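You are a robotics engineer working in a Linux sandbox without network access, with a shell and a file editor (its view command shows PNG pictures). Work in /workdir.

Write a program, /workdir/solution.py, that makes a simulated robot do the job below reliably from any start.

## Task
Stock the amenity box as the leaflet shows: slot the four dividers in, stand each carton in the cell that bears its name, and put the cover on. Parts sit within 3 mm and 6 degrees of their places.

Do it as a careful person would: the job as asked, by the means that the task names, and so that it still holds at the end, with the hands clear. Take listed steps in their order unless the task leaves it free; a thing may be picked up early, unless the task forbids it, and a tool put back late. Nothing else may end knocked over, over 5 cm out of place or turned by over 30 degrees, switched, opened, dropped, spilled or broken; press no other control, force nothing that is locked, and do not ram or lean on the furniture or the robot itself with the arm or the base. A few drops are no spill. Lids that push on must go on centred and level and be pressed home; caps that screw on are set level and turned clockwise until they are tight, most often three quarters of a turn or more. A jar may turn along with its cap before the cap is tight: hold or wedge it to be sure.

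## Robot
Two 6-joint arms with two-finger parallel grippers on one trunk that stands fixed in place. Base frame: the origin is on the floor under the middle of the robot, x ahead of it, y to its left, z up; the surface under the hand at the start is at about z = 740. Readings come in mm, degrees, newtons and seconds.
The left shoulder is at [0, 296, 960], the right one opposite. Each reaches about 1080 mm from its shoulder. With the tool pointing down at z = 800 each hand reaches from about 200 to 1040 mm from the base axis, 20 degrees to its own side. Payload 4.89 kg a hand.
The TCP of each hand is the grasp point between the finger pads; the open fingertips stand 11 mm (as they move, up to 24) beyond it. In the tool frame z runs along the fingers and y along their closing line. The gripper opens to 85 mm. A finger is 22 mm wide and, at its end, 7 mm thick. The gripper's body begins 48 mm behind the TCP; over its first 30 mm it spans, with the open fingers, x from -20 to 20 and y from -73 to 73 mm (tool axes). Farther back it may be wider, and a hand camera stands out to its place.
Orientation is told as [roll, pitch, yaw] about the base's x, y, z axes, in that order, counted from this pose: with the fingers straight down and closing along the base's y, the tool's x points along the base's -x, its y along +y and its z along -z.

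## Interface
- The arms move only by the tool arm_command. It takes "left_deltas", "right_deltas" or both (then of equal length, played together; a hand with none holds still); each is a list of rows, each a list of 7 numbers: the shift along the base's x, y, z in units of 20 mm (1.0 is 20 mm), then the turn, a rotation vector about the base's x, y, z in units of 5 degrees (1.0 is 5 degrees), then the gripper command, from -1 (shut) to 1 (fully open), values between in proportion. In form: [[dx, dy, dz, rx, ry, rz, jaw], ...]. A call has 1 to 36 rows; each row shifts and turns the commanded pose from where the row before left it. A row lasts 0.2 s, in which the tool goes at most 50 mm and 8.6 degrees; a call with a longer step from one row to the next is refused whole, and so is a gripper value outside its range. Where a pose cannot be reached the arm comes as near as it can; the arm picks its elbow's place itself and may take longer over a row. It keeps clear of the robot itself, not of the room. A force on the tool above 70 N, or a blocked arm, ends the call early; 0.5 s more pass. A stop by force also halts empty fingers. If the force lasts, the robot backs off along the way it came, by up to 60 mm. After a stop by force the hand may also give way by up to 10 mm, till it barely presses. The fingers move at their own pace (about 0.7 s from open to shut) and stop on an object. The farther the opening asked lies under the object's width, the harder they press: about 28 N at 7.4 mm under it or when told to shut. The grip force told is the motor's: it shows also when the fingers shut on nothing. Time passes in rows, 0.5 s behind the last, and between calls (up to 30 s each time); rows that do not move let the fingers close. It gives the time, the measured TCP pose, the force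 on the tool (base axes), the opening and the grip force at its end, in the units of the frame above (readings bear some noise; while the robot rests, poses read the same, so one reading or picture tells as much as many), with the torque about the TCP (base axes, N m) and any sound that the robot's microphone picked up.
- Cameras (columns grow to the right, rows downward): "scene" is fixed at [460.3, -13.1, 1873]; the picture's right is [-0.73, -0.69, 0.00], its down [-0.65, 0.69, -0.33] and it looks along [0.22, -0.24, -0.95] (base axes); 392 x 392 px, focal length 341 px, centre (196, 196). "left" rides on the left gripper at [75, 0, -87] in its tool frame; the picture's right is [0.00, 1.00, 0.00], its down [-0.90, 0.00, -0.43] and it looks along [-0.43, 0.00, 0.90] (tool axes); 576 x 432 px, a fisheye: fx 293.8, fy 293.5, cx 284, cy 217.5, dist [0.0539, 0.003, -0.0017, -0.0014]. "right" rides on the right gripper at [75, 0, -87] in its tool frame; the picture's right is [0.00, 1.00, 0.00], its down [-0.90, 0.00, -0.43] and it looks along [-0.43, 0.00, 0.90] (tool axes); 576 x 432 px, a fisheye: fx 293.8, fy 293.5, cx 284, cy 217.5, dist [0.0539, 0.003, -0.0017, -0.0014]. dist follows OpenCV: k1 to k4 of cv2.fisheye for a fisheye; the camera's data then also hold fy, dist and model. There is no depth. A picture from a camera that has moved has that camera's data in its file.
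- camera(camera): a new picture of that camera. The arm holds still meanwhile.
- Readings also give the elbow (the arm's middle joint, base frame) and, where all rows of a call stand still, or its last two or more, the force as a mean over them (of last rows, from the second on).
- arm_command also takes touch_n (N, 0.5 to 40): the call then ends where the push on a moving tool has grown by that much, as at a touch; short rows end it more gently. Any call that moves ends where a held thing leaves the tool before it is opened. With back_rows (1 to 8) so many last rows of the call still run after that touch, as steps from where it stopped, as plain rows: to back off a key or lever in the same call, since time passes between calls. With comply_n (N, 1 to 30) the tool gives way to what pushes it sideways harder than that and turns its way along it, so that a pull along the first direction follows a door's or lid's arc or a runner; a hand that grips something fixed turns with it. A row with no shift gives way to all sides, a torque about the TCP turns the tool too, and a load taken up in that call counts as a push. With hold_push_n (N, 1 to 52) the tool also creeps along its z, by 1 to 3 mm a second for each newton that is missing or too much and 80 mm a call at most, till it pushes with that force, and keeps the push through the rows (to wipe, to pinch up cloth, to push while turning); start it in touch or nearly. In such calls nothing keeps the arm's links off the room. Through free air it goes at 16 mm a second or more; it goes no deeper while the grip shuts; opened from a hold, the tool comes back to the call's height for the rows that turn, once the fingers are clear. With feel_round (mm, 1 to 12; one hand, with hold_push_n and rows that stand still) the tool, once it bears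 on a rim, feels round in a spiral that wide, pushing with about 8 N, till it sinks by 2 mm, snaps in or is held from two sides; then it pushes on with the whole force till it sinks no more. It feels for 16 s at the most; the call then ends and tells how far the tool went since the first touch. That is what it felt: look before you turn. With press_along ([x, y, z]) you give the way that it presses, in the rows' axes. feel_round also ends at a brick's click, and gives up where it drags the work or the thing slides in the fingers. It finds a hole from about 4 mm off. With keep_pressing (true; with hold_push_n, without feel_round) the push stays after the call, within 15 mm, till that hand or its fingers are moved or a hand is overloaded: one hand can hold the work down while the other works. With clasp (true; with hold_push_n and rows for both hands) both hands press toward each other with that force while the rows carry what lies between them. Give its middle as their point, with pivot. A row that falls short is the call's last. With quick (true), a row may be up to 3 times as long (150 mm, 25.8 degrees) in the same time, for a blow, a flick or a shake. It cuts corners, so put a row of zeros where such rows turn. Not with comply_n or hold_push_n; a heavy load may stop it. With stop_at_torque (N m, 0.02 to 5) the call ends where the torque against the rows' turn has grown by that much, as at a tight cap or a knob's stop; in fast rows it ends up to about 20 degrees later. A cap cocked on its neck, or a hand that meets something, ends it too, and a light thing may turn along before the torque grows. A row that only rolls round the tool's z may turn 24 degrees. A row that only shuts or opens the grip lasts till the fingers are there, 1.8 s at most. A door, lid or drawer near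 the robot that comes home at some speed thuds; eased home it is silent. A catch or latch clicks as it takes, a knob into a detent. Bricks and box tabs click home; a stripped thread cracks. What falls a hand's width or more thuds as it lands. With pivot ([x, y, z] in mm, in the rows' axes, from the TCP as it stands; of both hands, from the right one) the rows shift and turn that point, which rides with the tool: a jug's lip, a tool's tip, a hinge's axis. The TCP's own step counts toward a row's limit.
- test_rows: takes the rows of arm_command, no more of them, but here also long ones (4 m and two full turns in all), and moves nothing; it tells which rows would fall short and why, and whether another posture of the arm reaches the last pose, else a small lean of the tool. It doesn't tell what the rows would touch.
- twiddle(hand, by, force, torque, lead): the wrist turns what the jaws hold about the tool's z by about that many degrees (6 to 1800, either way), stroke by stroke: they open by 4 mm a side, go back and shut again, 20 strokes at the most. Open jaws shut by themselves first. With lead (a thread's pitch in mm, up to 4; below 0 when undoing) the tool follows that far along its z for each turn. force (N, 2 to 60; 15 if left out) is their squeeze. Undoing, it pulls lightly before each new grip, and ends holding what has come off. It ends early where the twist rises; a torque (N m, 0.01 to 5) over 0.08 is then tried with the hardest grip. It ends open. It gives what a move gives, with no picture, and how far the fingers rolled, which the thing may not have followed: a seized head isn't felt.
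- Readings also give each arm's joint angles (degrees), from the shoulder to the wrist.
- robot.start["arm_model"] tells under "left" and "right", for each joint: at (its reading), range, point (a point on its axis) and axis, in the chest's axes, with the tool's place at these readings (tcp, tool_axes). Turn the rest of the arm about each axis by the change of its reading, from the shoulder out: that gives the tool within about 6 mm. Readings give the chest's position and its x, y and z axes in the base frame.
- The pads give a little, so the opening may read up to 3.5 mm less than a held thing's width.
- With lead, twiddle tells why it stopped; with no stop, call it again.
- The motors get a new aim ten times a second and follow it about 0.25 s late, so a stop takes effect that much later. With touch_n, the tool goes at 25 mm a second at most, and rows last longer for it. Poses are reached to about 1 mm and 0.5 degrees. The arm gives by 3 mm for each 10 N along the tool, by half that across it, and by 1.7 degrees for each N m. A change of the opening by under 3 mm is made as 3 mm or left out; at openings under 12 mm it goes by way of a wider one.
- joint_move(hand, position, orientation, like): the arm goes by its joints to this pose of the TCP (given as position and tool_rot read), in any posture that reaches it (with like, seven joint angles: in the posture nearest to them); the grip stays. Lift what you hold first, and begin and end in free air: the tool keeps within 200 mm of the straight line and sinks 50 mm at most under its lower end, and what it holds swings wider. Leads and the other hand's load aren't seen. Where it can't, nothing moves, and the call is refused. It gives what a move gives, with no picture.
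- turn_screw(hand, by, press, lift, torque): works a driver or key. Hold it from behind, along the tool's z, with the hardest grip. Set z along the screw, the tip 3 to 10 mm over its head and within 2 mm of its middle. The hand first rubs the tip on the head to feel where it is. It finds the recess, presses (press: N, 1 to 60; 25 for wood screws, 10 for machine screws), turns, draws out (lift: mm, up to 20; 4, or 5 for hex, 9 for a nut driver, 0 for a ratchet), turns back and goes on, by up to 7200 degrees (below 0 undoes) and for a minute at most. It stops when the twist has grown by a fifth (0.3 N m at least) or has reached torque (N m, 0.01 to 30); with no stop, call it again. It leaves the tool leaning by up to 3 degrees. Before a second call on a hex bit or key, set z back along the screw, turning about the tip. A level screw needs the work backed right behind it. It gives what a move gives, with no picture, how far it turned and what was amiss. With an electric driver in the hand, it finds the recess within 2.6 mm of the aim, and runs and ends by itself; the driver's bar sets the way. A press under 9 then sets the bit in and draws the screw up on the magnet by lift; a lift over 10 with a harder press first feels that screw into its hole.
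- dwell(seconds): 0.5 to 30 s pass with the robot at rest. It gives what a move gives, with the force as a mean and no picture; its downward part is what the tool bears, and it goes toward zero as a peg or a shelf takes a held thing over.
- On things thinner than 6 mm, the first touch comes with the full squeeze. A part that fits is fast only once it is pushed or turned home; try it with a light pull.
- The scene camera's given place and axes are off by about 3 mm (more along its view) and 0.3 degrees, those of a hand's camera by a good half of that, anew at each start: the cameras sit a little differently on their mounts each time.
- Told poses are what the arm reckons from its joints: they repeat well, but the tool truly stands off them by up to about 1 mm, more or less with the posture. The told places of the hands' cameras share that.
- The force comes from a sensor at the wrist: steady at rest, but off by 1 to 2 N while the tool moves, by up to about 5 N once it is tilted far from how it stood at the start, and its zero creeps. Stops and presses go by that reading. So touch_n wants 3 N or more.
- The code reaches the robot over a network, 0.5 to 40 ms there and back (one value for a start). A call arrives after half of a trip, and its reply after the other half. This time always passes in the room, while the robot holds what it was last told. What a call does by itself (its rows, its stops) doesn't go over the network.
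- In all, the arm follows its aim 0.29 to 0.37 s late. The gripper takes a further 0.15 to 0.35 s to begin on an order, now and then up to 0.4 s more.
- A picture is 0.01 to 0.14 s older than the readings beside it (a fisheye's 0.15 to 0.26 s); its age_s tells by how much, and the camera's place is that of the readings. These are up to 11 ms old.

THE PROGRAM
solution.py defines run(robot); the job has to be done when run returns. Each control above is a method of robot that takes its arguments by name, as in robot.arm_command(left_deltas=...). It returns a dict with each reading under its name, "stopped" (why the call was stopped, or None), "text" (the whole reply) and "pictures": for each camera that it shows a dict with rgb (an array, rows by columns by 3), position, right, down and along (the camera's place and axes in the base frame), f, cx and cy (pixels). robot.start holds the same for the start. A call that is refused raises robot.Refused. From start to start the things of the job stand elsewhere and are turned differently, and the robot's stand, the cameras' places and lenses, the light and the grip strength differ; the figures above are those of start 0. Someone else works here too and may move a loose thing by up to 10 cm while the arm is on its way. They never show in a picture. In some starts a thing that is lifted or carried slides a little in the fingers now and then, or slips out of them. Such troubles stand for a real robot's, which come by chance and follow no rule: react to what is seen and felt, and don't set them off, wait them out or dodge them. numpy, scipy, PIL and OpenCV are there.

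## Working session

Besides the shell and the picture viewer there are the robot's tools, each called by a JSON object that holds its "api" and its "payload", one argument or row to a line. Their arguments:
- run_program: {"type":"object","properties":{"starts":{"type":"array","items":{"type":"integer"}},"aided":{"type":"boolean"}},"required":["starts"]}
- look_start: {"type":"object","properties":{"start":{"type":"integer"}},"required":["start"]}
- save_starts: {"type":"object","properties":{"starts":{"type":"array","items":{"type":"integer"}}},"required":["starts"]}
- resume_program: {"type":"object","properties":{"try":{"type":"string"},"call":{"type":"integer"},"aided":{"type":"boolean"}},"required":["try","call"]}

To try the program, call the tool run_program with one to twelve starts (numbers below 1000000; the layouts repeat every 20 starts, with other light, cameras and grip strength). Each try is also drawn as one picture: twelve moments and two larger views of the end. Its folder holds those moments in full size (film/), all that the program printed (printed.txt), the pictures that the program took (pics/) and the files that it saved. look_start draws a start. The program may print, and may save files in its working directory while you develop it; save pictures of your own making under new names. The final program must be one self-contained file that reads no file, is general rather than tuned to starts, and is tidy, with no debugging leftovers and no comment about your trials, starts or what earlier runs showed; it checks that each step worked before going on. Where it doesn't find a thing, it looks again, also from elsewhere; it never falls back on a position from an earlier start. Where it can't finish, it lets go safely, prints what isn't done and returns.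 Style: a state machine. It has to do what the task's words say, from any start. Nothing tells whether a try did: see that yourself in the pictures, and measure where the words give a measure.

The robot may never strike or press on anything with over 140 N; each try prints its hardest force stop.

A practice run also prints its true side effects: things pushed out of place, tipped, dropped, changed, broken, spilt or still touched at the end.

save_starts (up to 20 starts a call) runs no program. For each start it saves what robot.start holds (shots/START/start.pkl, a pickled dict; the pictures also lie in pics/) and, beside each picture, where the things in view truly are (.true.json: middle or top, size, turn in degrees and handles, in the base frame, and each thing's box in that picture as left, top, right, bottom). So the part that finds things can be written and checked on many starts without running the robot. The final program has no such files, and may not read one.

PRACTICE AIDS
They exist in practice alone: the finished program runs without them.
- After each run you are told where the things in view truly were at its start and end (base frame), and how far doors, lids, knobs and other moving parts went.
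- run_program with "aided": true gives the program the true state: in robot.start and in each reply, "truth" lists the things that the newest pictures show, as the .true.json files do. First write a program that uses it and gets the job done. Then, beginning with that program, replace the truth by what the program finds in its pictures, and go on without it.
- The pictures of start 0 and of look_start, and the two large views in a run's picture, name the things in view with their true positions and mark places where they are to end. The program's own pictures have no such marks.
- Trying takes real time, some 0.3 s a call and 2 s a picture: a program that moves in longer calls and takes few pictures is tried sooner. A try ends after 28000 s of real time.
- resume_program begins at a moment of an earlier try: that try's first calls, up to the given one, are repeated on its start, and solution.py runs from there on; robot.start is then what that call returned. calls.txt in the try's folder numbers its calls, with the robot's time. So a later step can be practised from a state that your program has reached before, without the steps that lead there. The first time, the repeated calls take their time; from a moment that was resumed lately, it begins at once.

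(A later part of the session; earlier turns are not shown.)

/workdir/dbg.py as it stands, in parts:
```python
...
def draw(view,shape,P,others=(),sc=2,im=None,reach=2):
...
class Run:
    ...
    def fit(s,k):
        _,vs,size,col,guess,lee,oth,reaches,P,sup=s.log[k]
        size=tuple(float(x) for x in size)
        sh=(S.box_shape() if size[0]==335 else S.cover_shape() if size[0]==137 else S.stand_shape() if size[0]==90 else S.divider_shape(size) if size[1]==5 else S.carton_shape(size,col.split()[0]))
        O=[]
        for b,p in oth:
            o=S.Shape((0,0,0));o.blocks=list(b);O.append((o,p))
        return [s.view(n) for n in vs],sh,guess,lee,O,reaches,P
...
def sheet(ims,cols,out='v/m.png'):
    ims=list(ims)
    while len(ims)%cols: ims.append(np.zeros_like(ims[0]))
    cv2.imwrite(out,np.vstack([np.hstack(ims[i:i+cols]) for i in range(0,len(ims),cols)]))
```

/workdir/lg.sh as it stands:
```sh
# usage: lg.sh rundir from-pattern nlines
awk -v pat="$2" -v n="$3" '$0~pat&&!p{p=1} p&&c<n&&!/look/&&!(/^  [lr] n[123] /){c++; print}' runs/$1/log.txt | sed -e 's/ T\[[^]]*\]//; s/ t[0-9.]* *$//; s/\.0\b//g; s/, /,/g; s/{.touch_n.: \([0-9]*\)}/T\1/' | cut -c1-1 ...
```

```bash
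cd /workdir && sh lg.sh 012_start6 "on_grasp second long" 20; echo; sh lg.sh 012_start7 "on_grasp second long" 20; echo;  sh lg.sh 012_start1 "on_choose shoe" 22
```

```text
== on_grasp second long divider -> CARRY
  l n17  -> 740.2 164.2 814.2 -77.8 -0.1 -0.1 F[-0.2,-0.1,-0.2] w4.8 g29.4
  truth [([759,74,755],102,0),([755,96,789],-78,1),([741,71,758],-78,0)]
  fit#59 v[10] 311 wood lit sup 0.93 n85 at 754.9 96.1 778.7 -77.8 -0.1 -0 d [0.8,0.3,0.4,-0,0,-0.2] sx 0.18
  fit#60 v[10] 335 wood sup 0.63 n223 at 759 74.4 739.8 102.5 -0 -0 d [0.2,0.3,-0.2,-0,-0,0] sx 0.08
== on_carry second long divider -> INSERT
  l n22 T5 -> 761.7 146.3 802.8 -77.5 0.4 0 F[0.2,0.8,-0.8] w4.8 g29.1 t95.2 STOP
== on_insert second long divider -> CARRY
  l n4  -> 738.8 164.9 813.8 -77.5 -0.1 0.1 F[-0.7,1,-1.2] w4.8 g29.5
  truth [([759,74,755],102,0),([754,97,787],-77,2),([741,71,758],-78,0)]
  fit#63 v[11] 311 wood lit sup 0.94 n87 at 754.2 96.8 778.7 -77.4 -0.1 0.2 d [0,0,0.5,-0,0,0.1] sx 0.18
  fit#64 v[11] 335 wood sup 0.62 n216 at 758.9 74.3 739.8 102.4 -0 -0 d [-0.1,0.1,-0.2,-0,-0,-0.1] sx 0.08
== on_carry second long divider -> INSERT
  l n22 T5 -> 761.9 146.5 801.6 -77.5 -0.1 0.1 F[0,0.6,-0.3] w4.8 g29.2 t100.6 STOP
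== on_insert second long divider -> CARRY
  l n4  -> 739 164.1 813 -77.5 -0.1 0.1 F[0.5,0.5,-0.8] w4.8 g29
  truth [([759,74,755],102,0),([754,97,785],-77,2),([741,71,758],-78,0)]
  fit#67 v[12] 311 wood lit sup 0.93 n85 at 754.4 95.9 778.5 -77.5 -0.1 0.2 d [0,-0,0.5,-0,0,-0] sx 0.19
  fit#68 v[12] 335 wood sup 0.64 n225 at 759.1 74.1 740 102.4 -0 -0 d [-0.2,-0.1,-0,-0,-0,0] sx 0.08
== on_carry second long divider -> INSERT

== on_grasp second long divider -> CARRY
  l n23  -> 591.5 35.8 812.8 83.1 0.5 0.4 F[0.1,0,-0.1] w4.8 g35.9
  truth [([603,128,755],-97,0),([600,106,788],83,1),([621,126,758],83,0)]
  fit#122 v[10] 311 wood lit sup 0.99 n91 at 599.6 106.1 777.2 83.2 0.1 0.3 d [1.1,0.7,-0.1,-0,-0,0.2] sx 0.20
  fit#123 v[10] 335 wood sup 0.66 n227 at 602.4 128.2 739.6 -96.7 0 -0 d [0.1,0.3,-0.4,-0,0,-0] sx 0.08
== on_carry second long divider -> INSERT
  l n22 T5 -> 575.6 59.5 803.6 83 0.2 0.2 F[0.4,0.4,-0.5] w4.8 g36.2 t105.7 STOP
== on_insert second long divider -> CARRY
  l n4  -> 591.5 35.7 813.1 83 0.3 0.1 F[-0.2,0.5,-0.2] w4.8 g36.2
  truth [([603,128,755],-97,0),([600,106,789],83,0),([621,126,758],83,0)]
  fit#126 v[11] 311 wood lit sup 0.96 n88 at 599.9 106 777.6 83.1 -0.1 0.1 d [0,0,-0.1,-0,-0,0] sx 0.18
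  fit#127 v[11] 335 wood sup 0.69 n245 at 602.3 128.2 739.6 -96.7 -0 -0 d [0,-0.2,-0.4,-0,-0,0] sx 0.07
== on_carry second long divider -> INSERT
  l n22 T5 -> 575.6 59.4 803 83 0.8 0.1 F[0.4,0.6,-0.1] w4.8 g35.6 t115.2 STOP
== on_insert second long divider -> CARRY
  l n4  -> 591.5 35.2 813.5 83 0.3 0.2 F[0,0.5,-0.4] w4.8 g36.2
  truth [([603,128,755],-97,0),([600,105,789],83,1),([621,126,758],83,0)]
  fit#130 v[12] 311 wood lit sup 0.96 n88 at 599.9 105.5 777.9 83.2 -0 0.1 d [0,0,0.1,-0,-0,-0] sx 0.18
  fit#131 v[12] 335 wood sup 0.68 n243 at 602.2 128.2 739.4 -96.7 -0 -0 d [0.1,-0,-0.6,-0,-0,-0] sx 0.07
== on_carry second long divider -> INSERT

== on_choose shoe sponge carton -> APPROACH
  l n17  -> 419.8 499.1 1020 -0.2 -0.2 0.1 F[-0.6,-0.2,0.1] w11.9 g0
  r n15  -> 695.1 -368.6 831.6 -6.1 -0.2 0 F[-0.3,-0.3,0] w36.4 g0.1
  truth [([712,101,755],78,0),([695,-369,757],174,0)]
  fit#109 v[22] 55 black sup 0.81 n76 at 694.9 -368.4 739.8 174 0 0 d [-0.5,-1.1,-0.2,0,0,0.2] sx 0.26
  r n4  -> 695.7 -367.6 805.1 -5.6 0 0 F[-0.1,0.1,0.2] w36.4 g0.1
  truth [([712,101,755],78,0),([735,-440,757],166,0)]
  fit#112 v[23] 55 black sup 0.00 n0 at 694.9 -368.4 740 174 0 0 d [0,0,0,0,0,0] sx 8.00
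  fit#113 v[23] 55 black sup 0.29 n12 at 714.1 -435.5 740 135.6 -0 0 d [-5.1,-2.2,0,0,-0,1.6] sx 1.14
  fit#114 v[23] 55 black sup 0.00 n0 at 702.4 -439.6 740 134 0 0 d [0,0,0,0,0,0] sx 8.00
  fit#115 v[23] 55 black sup 0.25 n9 at 717.3 -430 740 121.9 -0 0 d [-3.4,0.6,0,0,-0,-12.1] sx 3.17
  fit#116 v[23] 55 black sup 0.27 n13 at 704 -425.6 740 135.2 -0 0 d [0,-1.9,-0,0,0,1.2] sx 8.00
  fit#117 v[23] 55 black sup 0.33 n13 at 715 -436.3 740 135.8 0 0 d [2.7,-2.3,-0,0,0,1.8] sx 1.03
  fit#118 v[23] 55 black sup 0.16 n10 at 691.8 -413.8 740 136 0 0 d [-0,-3.2,-0,0,0,-8] sx 8.00
  fit#119 v[23] 55 black sup 0.00 n0 at 684.6 -423.6 740 144 0 0 d [0,-0,0,0,0,0] sx 8.00
  fit#120 v[23] 55 black sup 0.00 n0 at 695.6 -408.5 740 144 0 0 d [-0,-0.7,-0,0,0,-0] sx 8.00
  fit#121 v[23] 55 black sup 0.09 n6 at 685 -407.8 740 137.1 0 0 d [-0,-4.1,-0,0,0,-6.9] sx 8.00
  fit#122 v[23] 55 black sup 0.20 n11 at 698.3 -420.1 740 135.9 0 0 d [-0,-1.9,-0,0,0,-8.1] sx 8.00
  fit#123 v[23] 55 black sup 0.03 n2 at 654.3 -502.3 740 83.6 0 -0 d [-2,0.4,0,-0,0,-0.4] sx 2.11
  fit#124 v[23] 55 black sup 0.00 n0 at 645.9 -499.4 740 84 0 0 d [-0,0,0,0,-0,0] sx 8.00
  fit#125 v[23] 55 black sup 0.02 n2 at 664.2 -503.1 740 84.7 0 0 d [-1.7,-0.5,0,0,0,0.7] sx 1.36
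  fit#126 v[23] 55 black sup 0.00 n0 at 655.8 -491.4 740 84 0 0 d [-0,0,0,0,0,0] sx 8.00
```

```bash
cd /workdir && for s in 4 5 6 7; do grep STOP runs/012_start$s/log.txt | sed -e 's/{.*} -> //' | cut -c1-110 | head -5; echo; done; python3 - <<'E'
from dbg import *
ims=[]
for d,a in (('012_start4',68),('012_start5',40),('012_start2',54),('011',59)):
    r=Run(d);V,sh,g,lee,O,re,P=r.fit(a);im=draw(V[0],sh,P,O,3)
    V,sh,g,lee,O,re,P=r.fit(a+1);im=draw(V[0],sh,P,O,3,im)
    ims.append(im[:800,420:1290])
sheet(ims,2)
E
```

```text
  l n22 811.6 -75.3 783.3 88.7 -0.2 0.0 F[0.4, -0.5, 0.6] T[0.08, 0.13, 0.04] w4.8 g36.5 t56.8 STOP
  l n22 774.1 -74.4 804.3 88.9 0.5 -0.0 F[0.6, 0.7, -0.7] T[0.08, 0.1, 0.01] w4.8 g36.2 t90.6 STOP
  l n22 773.9 -74.5 803.7 88.7 0.2 -0.2 F[0.2, 0.9, 0.0] T[-0.04, 0.04, 0.0] w4.8 g36.5 t101.9 STOP
  l n22 774.4 -74.3 802.4 88.7 0.3 -0.2 F[-0.1, 0.0, -0.6] T[0.0, 0.0, 0.01] w4.8 g36.3 t108.4 STOP
  l n22 774.2 -74.3 802.3 88.9 0.3 -0.1 F[0.9, 0.7, -0.2] T[0.1, 0.18, -0.02] w4.8 g36.2 t117.9 STOP

  l n22 755.3 21.2 803.1 87.5 0.2 -0.2 F[0.7, 0.7, -0.1] T[-0.13, 0.13, 0.04] w4.9 g37.0 t53.7 STOP
  l n22 755.6 21.6 801.2 87.5 0.3 0.0 F[0.9, 0.8, -1.3] T[-0.14, 0.13, 0.02] w4.9 g37.6 t62.0 STOP
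  l n22 755.5 21.9 798.8 87.5 0.5 0.0 F[1.0, -0.1, 0.0] T[0.0, 0.13, 0.01] w4.9 g37.1 t76.1 STOP
  l n22 756.3 23.3 799.1 87.6 0.2 0.1 F[0.2, -0.3, 2.0] T[-0.05, 0.09, 0.06] w4.9 g37.5 t84.9 STOP
  l n22 756.0 22.9 798.8 87.6 0.4 0.1 F[0.8, 0.9, 0.9] T[-0.2, 0.15, 0.03] w4.9 g37.5 t92.4 STOP

  l n22 726.0 139.4 784.0 -77.6 -0.2 0.0 F[-1.1, 0.8, 1.4] T[-0.26, -0.18, 0.0] w4.8 g29.4 t68.3 STOP
  l n22 761.7 146.3 802.8 -77.5 0.4 0.0 F[0.2, 0.8, -0.8] T[-0.12, 0.01, 0.02] w4.8 g29.1 t95.2 STOP
  l n22 761.9 146.5 801.6 -77.5 -0.1 0.1 F[0.0, 0.6, -0.3] T[-0.1, -0.01, 0.0] w4.8 g29.2 t100.6 STOP
  l n22 762.1 146.9 799.5 -77.5 0.1 0.1 F[0.0, -0.6, 1.5] T[0.2, 0.0, 0.01] w4.8 g29.7 t106.6 STOP
  l n22 761.8 147.0 799.4 -77.6 0.1 0.1 F[-0.1, 0.2, 1.9] T[0.04, -0.01, 0.0] w4.8 g29.2 t113.4 STOP

  l n22 612.3 56.0 783.6 83.1 -0.2 -0.1 F[0.4, 0.0, 0.7] T[0.01, 0.02, 0.0] w4.8 g36.5 t75.3 STOP
  l n22 575.6 59.5 803.6 83.0 0.2 0.2 F[0.4, 0.4, -0.5] T[-0.07, 0.07, 0.01] w4.8 g36.2 t105.7 STOP
  l n22 575.6 59.4 803.0 83.0 0.8 0.1 F[0.4, 0.6, -0.1] T[-0.09, 0.05, 0.02] w4.8 g35.6 t115.2 STOP
  l n22 575.3 59.4 803.1 83.1 0.5 0.2 F[0.5, 1.1, 0.4] T[-0.07, 0.05, 0.03] w4.8 g36.0 t123.5 STOP
  l n22 575.2 59.7 802.0 83.1 0.4 0.2 F[0.1, 0.3, -0.2] T[-0.04, 0.01, 0.03] w4.8 g35.7 t133.0 STOP
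```

View /workdir/v/m.png

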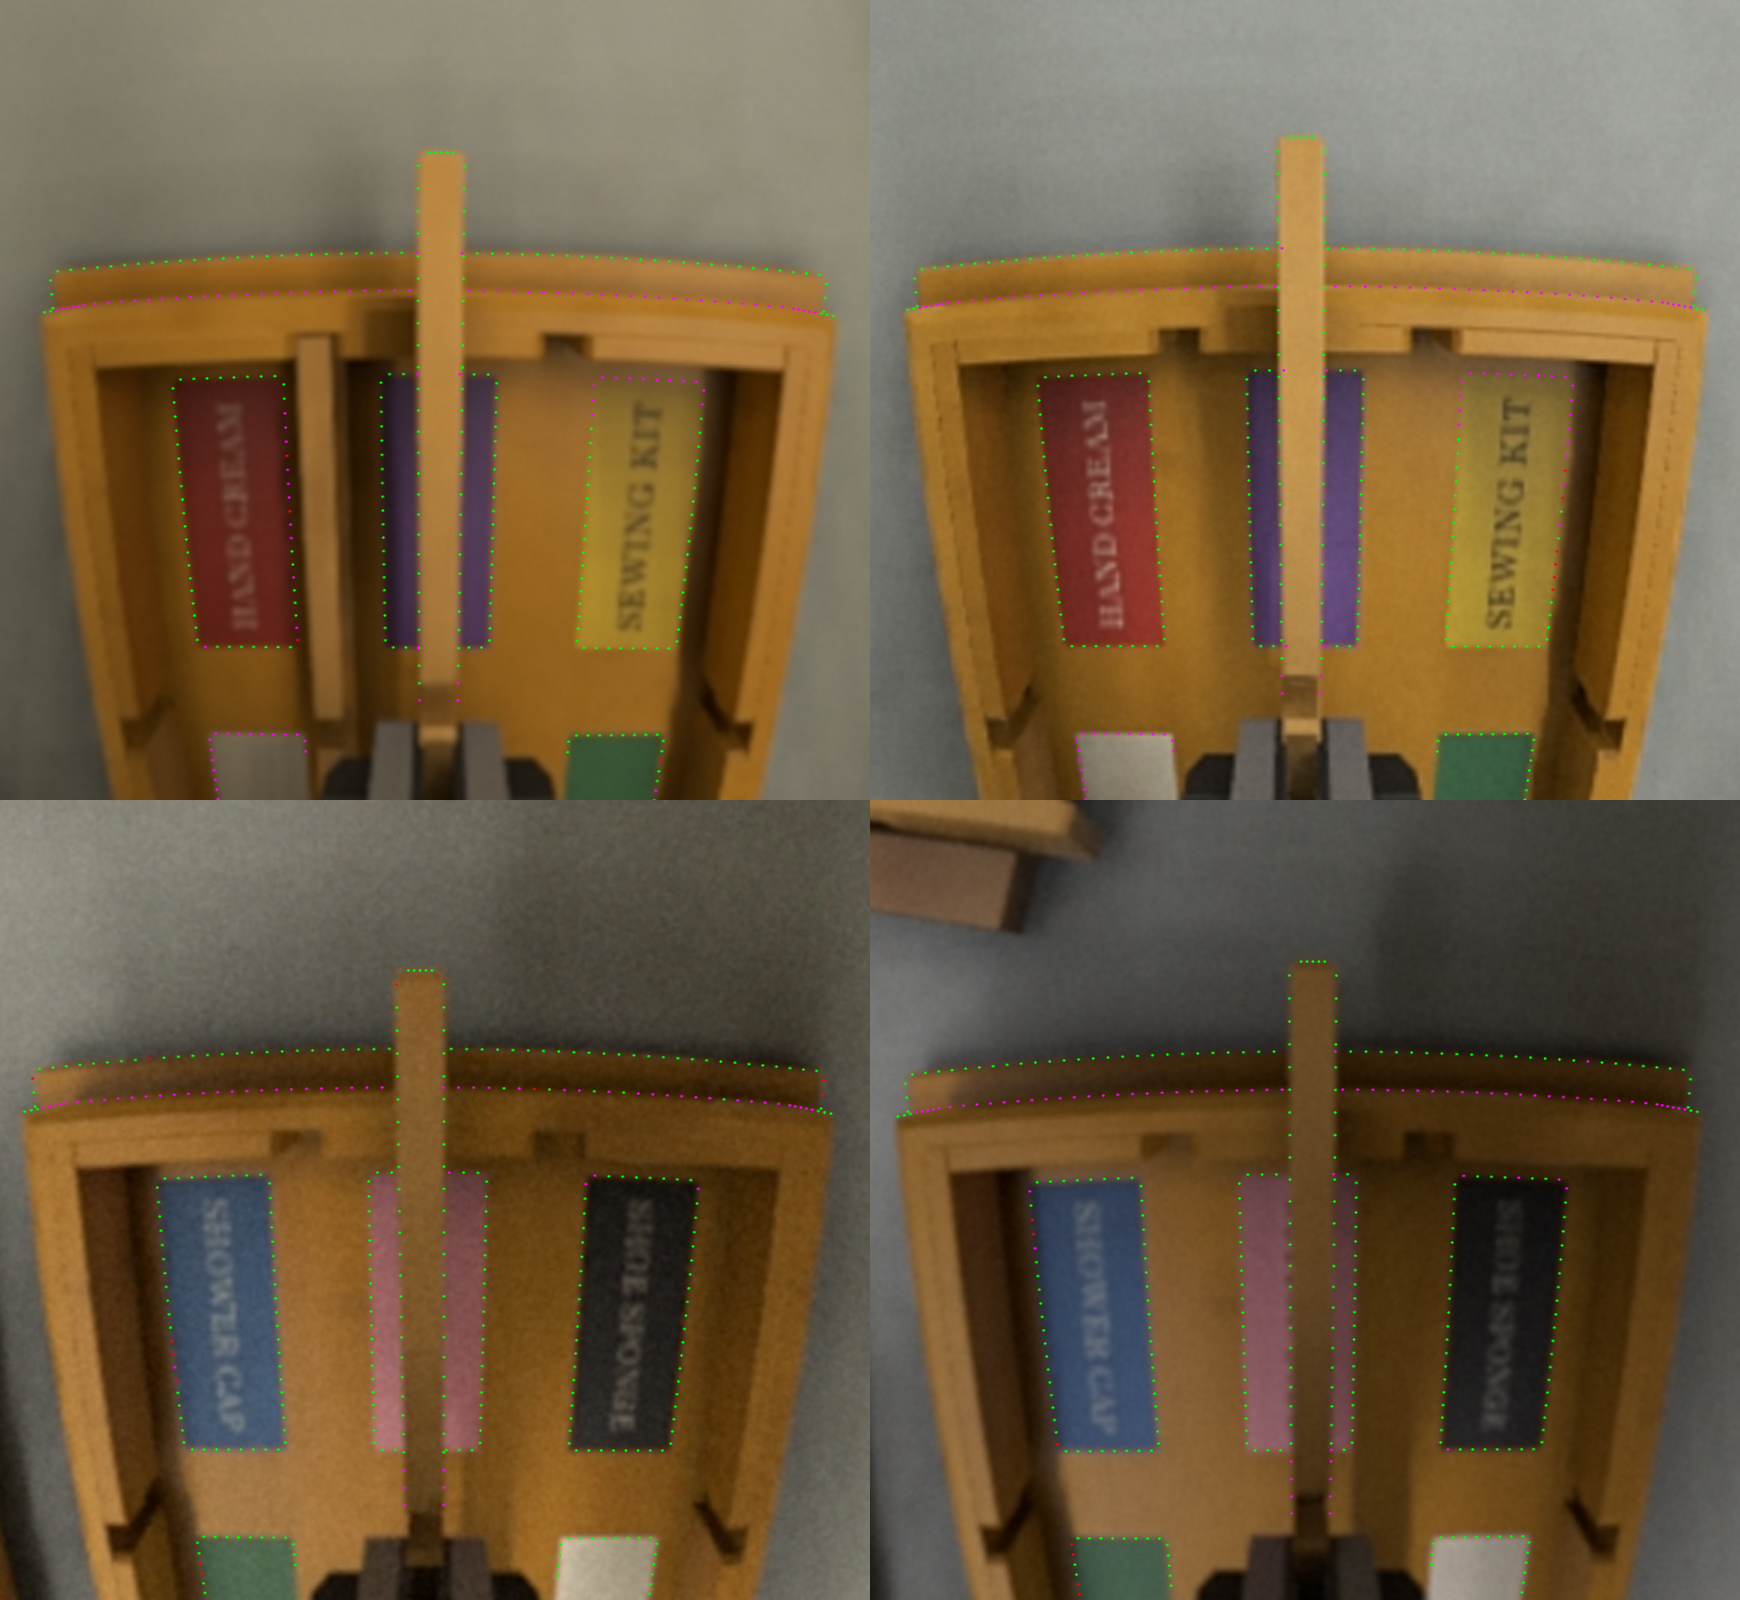

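```bash
cd /workdir && cat build.sh && wc -l src/*.py && cat src/a_kit.py src/b_shapes.py
```

```text
cat src/[a-m]_*.py > core.py
if [ "$1" = final ]; then cp core.py solution.py; elif [ "$1" = dev ]; then cat core.py src/z_dev.py $2 > solution.py; fi
  186 src/a_kit.py
  163 src/b_shapes.py
  257 src/c_see.py
  107 src/d_arm.py
  165 src/e_plan.py
  258 src/f_job.py
   72 src/z_dev.py
 1208 total
"""Stock the amenity box: four dividers, nine cartons and the cover, in the leaflet's order.

Lengths are in mm and angles in degrees; poses are 4 x 4 matrices in the base frame.
A hand's frame lies at its TCP, with z up from the fingertips, y along the closing line
and the camera on the -x side. A part's frame lies in the middle of its underside.
"""
import enum
import itertools

import cv2
import numpy as np
from scipy.spatial.transform import Rotation

# ---------------------------------------------------------------- the kit

TABLE_Z = 740.0
BASE_SIZE = (335.0, 137.0, 7.5)
WALL_OUTER = (322.2, 123.8)
WALL_INNER = (304.0, 106.0)
FLOOR = BASE_SIZE[2]
RIM = 29.5
RIM_CHAMFER = 2.0
ROW_PITCH = 37.0
END_COLUMN = 120.7
GROOVE_X = 87.0
GROOVE_Y = ROW_PITCH / 2
NOTCH_WIDTH = 7.0
LONG_DIVIDER = (311.0, 5.0, 22.0)
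SHORT_DIVIDER = (113.0, 5.0, 22.0)
LONG_CARTON = (160.0, 22.0, 34.0)
SHORT_CARTON = (55.0, 22.0, 34.0)
LONG_LABEL = (150.0, 20.0)
SHORT_LABEL = (52.0, 20.0)
COVER_SIZE = (137.0, 335.0, 40.0)
KNOB_SIZE = (22.0, 22.0, 22.0)
STAND_SIZE = (90.0, 160.0, 13.0)
STAND_SEAT = 5.0
STAND_SLOTS = ((21.0, LONG_DIVIDER), (63.0, LONG_DIVIDER),
               (-63.0, SHORT_DIVIDER), (-21.0, SHORT_DIVIDER))
LEAFLET_WIDTH = 420.0
LEAFLET_HEIGHT = 268.0
LEAFLET_LEAN = 0.55

# name, colour of carton and label, column and row of the cell
CELLS = (("shoe sponge", "black", -1, 1), ("cotton buds", "pink", -1, 0),
         ("shower cap", "blue", -1, -1), ("comb", "white", 0, 1),
         ("dental kit", "green", 0, 0), ("dental kit", "green", 0, -1),
         ("hand cream", "red", 1, 1), ("ear plugs", "purple", 1, 0),
         ("sewing kit", "yellow", 1, -1))

# hue (direction of log R/G, log B/G against the grey table): middle, half span, least strength
HUES = {"wood": (-58, 17, 0.24), "yellow": (-82, 8, 0.40), "red": (-6, 15, 0.36),
        "pink": (17, 17, 0.20), "purple": (63, 22, 0.18), "blue": (133, 28, 0.20),
        "green": (-146, 28, 0.18)}

# ---------------------------------------------------------------- the robot

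CAMERA_PLACE = np.array([-75.0, 0.0, 87.5])
CAMERA_AXES = np.array([[0.0, 1.0, 0.0], [0.9028, 0.0, 0.4301], [0.4301, 0.0, -0.9028]])
FULL_OPENING = 85.2
ROW_UNITS = np.array([20.0, 20.0, 20.0, 5.0, 5.0, 5.0])
MAX_ROWS = 36
MAX_YAW = 128.0
WRIST_HEIGHT = 242.0
WRIST_ASIDE = 134.0
WRIST_AHEAD = 100.0
ARM_LENGTH = 806.0


# ---------------------------------------------------------------- geometry

def pose(x=0.0, y=0.0, z=0.0, yaw=0.0, pitch=0.0, roll=0.0):
    matrix = np.eye(4)
    matrix[:3, :3] = Rotation.from_euler("xyz", [roll, pitch, yaw], degrees=True).as_matrix()
    matrix[:3, 3] = x, y, z
    return matrix


def inverse(matrix):
    return np.linalg.inv(matrix)


def transform(matrix, points):
    return np.asarray(points, float) @ matrix[:3, :3].T + matrix[:3, 3]


def raised(matrix, height):
    return pose(z=height) @ matrix


def at_height(matrix, z):
    return raised(matrix, z - matrix[2, 3])


def yaw_of(matrix):
    return float(np.degrees(np.arctan2(-matrix[0, 1], matrix[1, 1])))


def wrap(angle, period=360.0):
    return (angle + period / 2) % period - period / 2


def difference(goal, now):
    """The shift and the rotation vector (base axes) that take one pose to another."""
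    turn = Rotation.from_matrix(goal[:3, :3] @ now[:3, :3].T).as_rotvec(degrees=True)
    return np.r_[goal[:3, 3] - now[:3, 3], turn]


def step_pose(step):
    """The pose that a shift and a rotation vector stand for."""
    matrix = pose(*step[:3])
    matrix[:3, :3] = Rotation.from_rotvec(step[3:], degrees=True).as_matrix()
    return matrix


def step_of(matrix):
    return difference(matrix, np.eye(4))


def angles_of(matrix):
    """Yaw, pitch and roll."""
    return Rotation.from_matrix(matrix[:3, :3]).as_euler("xyz", degrees=True)[::-1]


def levelled(matrix, z):
    return pose(matrix[0, 3], matrix[1, 3], z, yaw_of(matrix))


def between(start, goal, stride, turn=7.0):
    """Evenly spaced poses after the start, up to the goal."""
    first, last = (np.r_[matrix[:3, 3], angles_of(matrix)] for matrix in (start, goal))
    count = max(np.linalg.norm((last - first)[:3]) / stride,
                np.linalg.norm((last - first)[3:]) / turn)
    return [pose(*step) for step in np.linspace(first, last, max(1, int(np.ceil(count))) + 1)[1:]]


def ramp(value, low, high):
    return np.clip((value - low) / (high - low), 0.0, 1.0)


def block(size, x=0.0, y=0.0, z=0.0):
    """The low and the high corner of a cuboid that stands on the given point."""
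    half = np.array([size[0] / 2, size[1] / 2, 0.0])
    foot = np.array([x, y, z])
    return np.array([foot - half, foot + half + [0.0, 0.0, size[2]]])


def corners(cuboid):
    return np.array(list(itertools.product(*cuboid.T)))


def lattice(xs, ys):
    return [(x, y) for x in xs for y in ys]


def tip_reach(width):
    """How far the fingertips stand beyond the TCP at an opening."""
    return float(np.interp(width, [0, 21, 32, 43, 64, 85], [24, 24, 23.3, 22.1, 17.9, 11]))


def gripper_pieces(width):
    """Convex pieces (corner points, hand frame) that cover fingers, links and palm."""
    half, tip = width / 2, -tip_reach(width)
    finger = ((half, tip), (half + 8, tip), (half + 14, tip + 17), (half + 17, tip + 40),
              (half, tip + 40))
    links = ((half + 2, tip + 41), (half + 27, tip + 41), (9, 64), (9, 75), (74, 75), (74, 50))
    pieces = [corners(block((40, 80, 40), z=60))]
    for side in (-1, 1):
        for profile, depth in ((finger, 11.5), (links, 16.0)):
            pieces.append(np.array([(x, side * y, z) for x in (-depth, depth)
                                    for y, z in profile]))
    return pieces


def gripper_balls(width):
    """Balls (x, y, z, radius; hand frame) that stand for fingers, palm, camera and wrist."""
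    half, tip = width / 2, -tip_reach(width)
    balls = [(0, 0, 85, 42), (*CAMERA_PLACE + (0, 0, 10), 30), (0, 0, 150, 50), (0, 0, 240, 70)]
    for side in (-1, 1):
        balls += [(x, side * (half + 3.5), tip + 3.5, 3.5) for x in (-7, 0, 7)]
        balls += [(x, side * (half + 4.5), tip + 12, 4.5) for x in (-7, 0, 7)]
        balls += [(x, side * (half + 7.0), tip + 24, 7.0) for x in (-5, 5)]
        balls += [(0, side * (half + 15), tip + 46, 16), (0, side * 54, 62, 20)]
    return np.array(balls, float)


# ---------------------------------------------------------------- shapes

class Shape:
    """What a thing looks like: solid blocks, sampled edges, and a sketch for the search."""

    def __init__(self, size):
        self.size = np.array(size)
        self.blocks = []
        self.sketch = []
        self.points = np.zeros((0, 3))
        self.along = np.zeros((0, 3))
        self.faces = np.zeros((0, 2, 3))
        self.colours = np.zeros(0, dtype="U8")
        self.flat = np.zeros(0, dtype=bool)

    def add_edge(self, start, end, face, other_face, colour, flat=False):
        """An edge between two faces; of a flat patch, the other face points out of it."""
        start, end = np.array(start, float), np.array(end, float)
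        length = np.linalg.norm(end - start)
        count = max(5, int(length / 2.5))
        margin = min(1.5, length / 4) / length
        shares = np.linspace(margin, 1 - margin, count)[:, None]
        self.points = np.r_[self.points, start + shares * (end - start)]
        self.along = np.r_[self.along, np.tile((end - start) / length, (count, 1))]
        self.faces = np.r_[self.faces, np.tile([face, other_face], (count, 1, 1))]
        self.colours = np.r_[self.colours, [colour] * count]
        self.flat = np.r_[self.flat, [flat] * count]

    def add_patch(self, cuboid, colour):
        """The outline of a cuboid's top, as a flat patch."""
        for axis, side in itertools.product((0, 1), (0, 1)):
            ends = cuboid.copy()
            ends[:, 2], ends[:, axis] = cuboid[1, 2], cuboid[side, axis]
            self.add_edge(*ends, (0, 0, 1), np.eye(3)[axis] * (2 * side - 1), colour, flat=True)

    def add_outline(self, cuboid, colour):
        """The twelve edges of a cuboid."""
        for first, second in ((2, 0), (2, 1), (1, 0)):
            for one, two in itertools.product((0, 1), (0, 1)):
                ends = cuboid.copy()
                ends[:, first], ends[:, second] = cuboid[one, first], cuboid[two, second]
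                self.add_edge(*ends, np.eye(3)[first] * (2 * one - 1),
                              np.eye(3)[second] * (2 * two - 1), colour)


def slab_sketch(size, colour, margin=7.0):
    """A cuboid from above: the colour on its top, and not around it."""
    length, width = size[0] / 2, size[1] / 2
    xs = np.linspace(-length + 4, length - 4, max(3, int(length / 12) + 2))
    ys = np.linspace(-width + 4, width - 4, max(3, int(width / 12) + 2))
    return [(colour, size[2], 1.0, lattice(xs, ys)),
            (colour, size[2], -0.6, lattice(xs, (-width - margin, width + margin))),
            (colour, size[2], -0.4, lattice((-length - margin, length + margin), ys))]


def carton_shape(size, colour):
    shape = Shape(size)
    shape.blocks = [block(size)]
    shape.add_outline(block(size), "white lit" if colour == "white" else colour)
    ring = np.array(size[:2]) / 2 + 18.0
    shape.sketch = slab_sketch(size, colour) + [
        ("table", 0.0, 0.3, lattice((-ring[0], 0, ring[0]), (-ring[1], ring[1]))
         + lattice((-ring[0], ring[0]), [0]))]
    return shape


def divider_shape(size):
    shape = Shape(size)
    shape.blocks = [block(size)]
    shape.add_patch(block(size), "wood lit")
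    shape.sketch = [("wood", size[2] - 4, 1.0, lattice(np.linspace(-0.47, 0.47, 12) * size[0], [0]))]
    return shape


def fingertips_shape():
    """The edges of the fully open fingers that stand out in the hand's own picture."""
    shape = Shape((22.0, 100.0, 36.0))
    tip = -tip_reach(FULL_OPENING)
    for side in (-1, 1):
        y, inward = side * FULL_OPENING / 2, (0, -side, 0)
        shape.add_edge((-8.8, y, tip), (-8.8, y + side * 6, tip), (-1, 0, 0), (0, 0, -1), "black")
        shape.add_edge((-8, y, tip), (8, y, tip), inward, (0, 0, -1), "black")
        shape.add_edge((11, y, tip + 3), (11, y, tip + 33), inward, (1, 0, 0), "black")
    return shape


def box_shape():
    shape = Shape((*BASE_SIZE[:2], RIM))
    height, wall = RIM - FLOOR, (WALL_OUTER[0] - WALL_INNER[0]) / 2
    shape.blocks = [block(BASE_SIZE)]
    for side in (-1, 1):
        shape.blocks += [
            block((WALL_OUTER[0], wall, height), y=side * (WALL_INNER[1] + wall) / 2, z=FLOOR),
            block((wall, WALL_OUTER[1], height), x=side * (WALL_INNER[0] + wall) / 2, z=FLOOR)]
    shape.add_outline(block(BASE_SIZE), "wood")
    shape.add_outline(block((*WALL_OUTER, height - RIM_CHAMFER), z=FLOOR), "wood")
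    for _, colour, column, row in CELLS:
        label = SHORT_LABEL if column else LONG_LABEL
        shape.add_patch(block((*label, 0.0), column * END_COLUMN, row * ROW_PITCH, FLOOR), colour)
    return shape


def box_sketch(stocked):
    """The box from above, with cartons in the cells whose numbers are given."""
    rim = (lattice(np.linspace(-150, 150, 9), (-57, 57)) + lattice((-156, 156), (-35, 0, 35)))
    around = (lattice(np.linspace(-150, 150, 7), (-82, 82)) + lattice((-182, 182), (-35, 0, 35)))
    sketch = [("wood", RIM, 0.4, rim), ("wood", FLOOR, -0.3, around)]
    for number, (_, colour, column, row) in enumerate(CELLS):
        xs = column * END_COLUMN + np.array((-15, 0, 15) if column else (-65, -45, 45, 65))
        height = FLOOR + (SHORT_CARTON[2] if number in stocked else 0.0)
        sketch.append((colour, height, 0.6 / len(CELLS),
                       lattice(xs, row * ROW_PITCH + np.array((-5, 5)))))
    return sketch


def cover_shape():
    shape = Shape(COVER_SIZE)
    shape.blocks = [block(COVER_SIZE), block(KNOB_SIZE, z=COVER_SIZE[2])]
    shape.add_outline(block(COVER_SIZE), "wood")
    shape.sketch = slab_sketch(COVER_SIZE, "wood", margin=9.0)
    shape.sketch[0] = ("wood", COVER_SIZE[2], 1.0,
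                       lattice(np.linspace(-63, 63, 7), np.linspace(-162, 162, 10)))
    return shape


def stand_shape():
    shape = Shape(STAND_SIZE)
    shape.blocks = [block(STAND_SIZE)]
    shape.add_outline(block(STAND_SIZE), "wood")
    return shape


def stand_sketch(slots):
    """The stand from above, with dividers in the slots whose numbers are given."""
    top = STAND_SEAT + LONG_DIVIDER[2]
    sketch = [("wood", STAND_SIZE[2], 0.6, lattice((-39, 0, 39), np.linspace(-74, 74, 7))),
              ("wood", STAND_SIZE[2], -0.5, lattice((-30, 0, 30), (-92, 92))),
              ("wood", STAND_SIZE[2], -0.5, lattice((-54, 54), (-42, 0, 42)))]
    xs = np.r_[np.linspace(-150, -65, 5), np.linspace(65, 150, 5)]
    ys = [y for number, (y, size) in enumerate(STAND_SLOTS)
          if number in slots and size == LONG_DIVIDER]
    sketch.append(("wood", top - 5, 0.4, lattice(xs, ys)) if ys
                  else ("wood", STAND_SIZE[2], 0.4, lattice((-39, 39), (-74, -42, 0, 42, 74))))
    return sketch


def leaflet_shape():
    """The leaflet's frame lies in the middle of its lower edge; it leans back along +x."""
    shape = Shape((LEAFLET_HEIGHT * LEAFLET_LEAN, LEAFLET_WIDTH, LEAFLET_HEIGHT))
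    half = LEAFLET_WIDTH / 2
    for z in np.arange(0.0, LEAFLET_HEIGHT, 30.0):
        front = z * LEAFLET_LEAN
        shape.blocks.append(np.array([[front, -half, z], [210.0, half, z + 30.0]]))
    ys = np.linspace(-half + 6, half - 6, 12)
    shape.sketch = [("paper", 9.0, 0.4, lattice([6.0], ys)),
                    ("paper", 3.0, -0.5, lattice([-9.0], ys))]
    for z in (30.0, 70.0, 110.0):
        x = [z * LEAFLET_LEAN]
        shape.sketch += [("paper", z, 0.2, lattice(x, (-half + 5, -70, 70, half - 5))),
                         ("paper", z, -0.17, lattice(x, (-half - 12, half + 12)))]
    return shape
```

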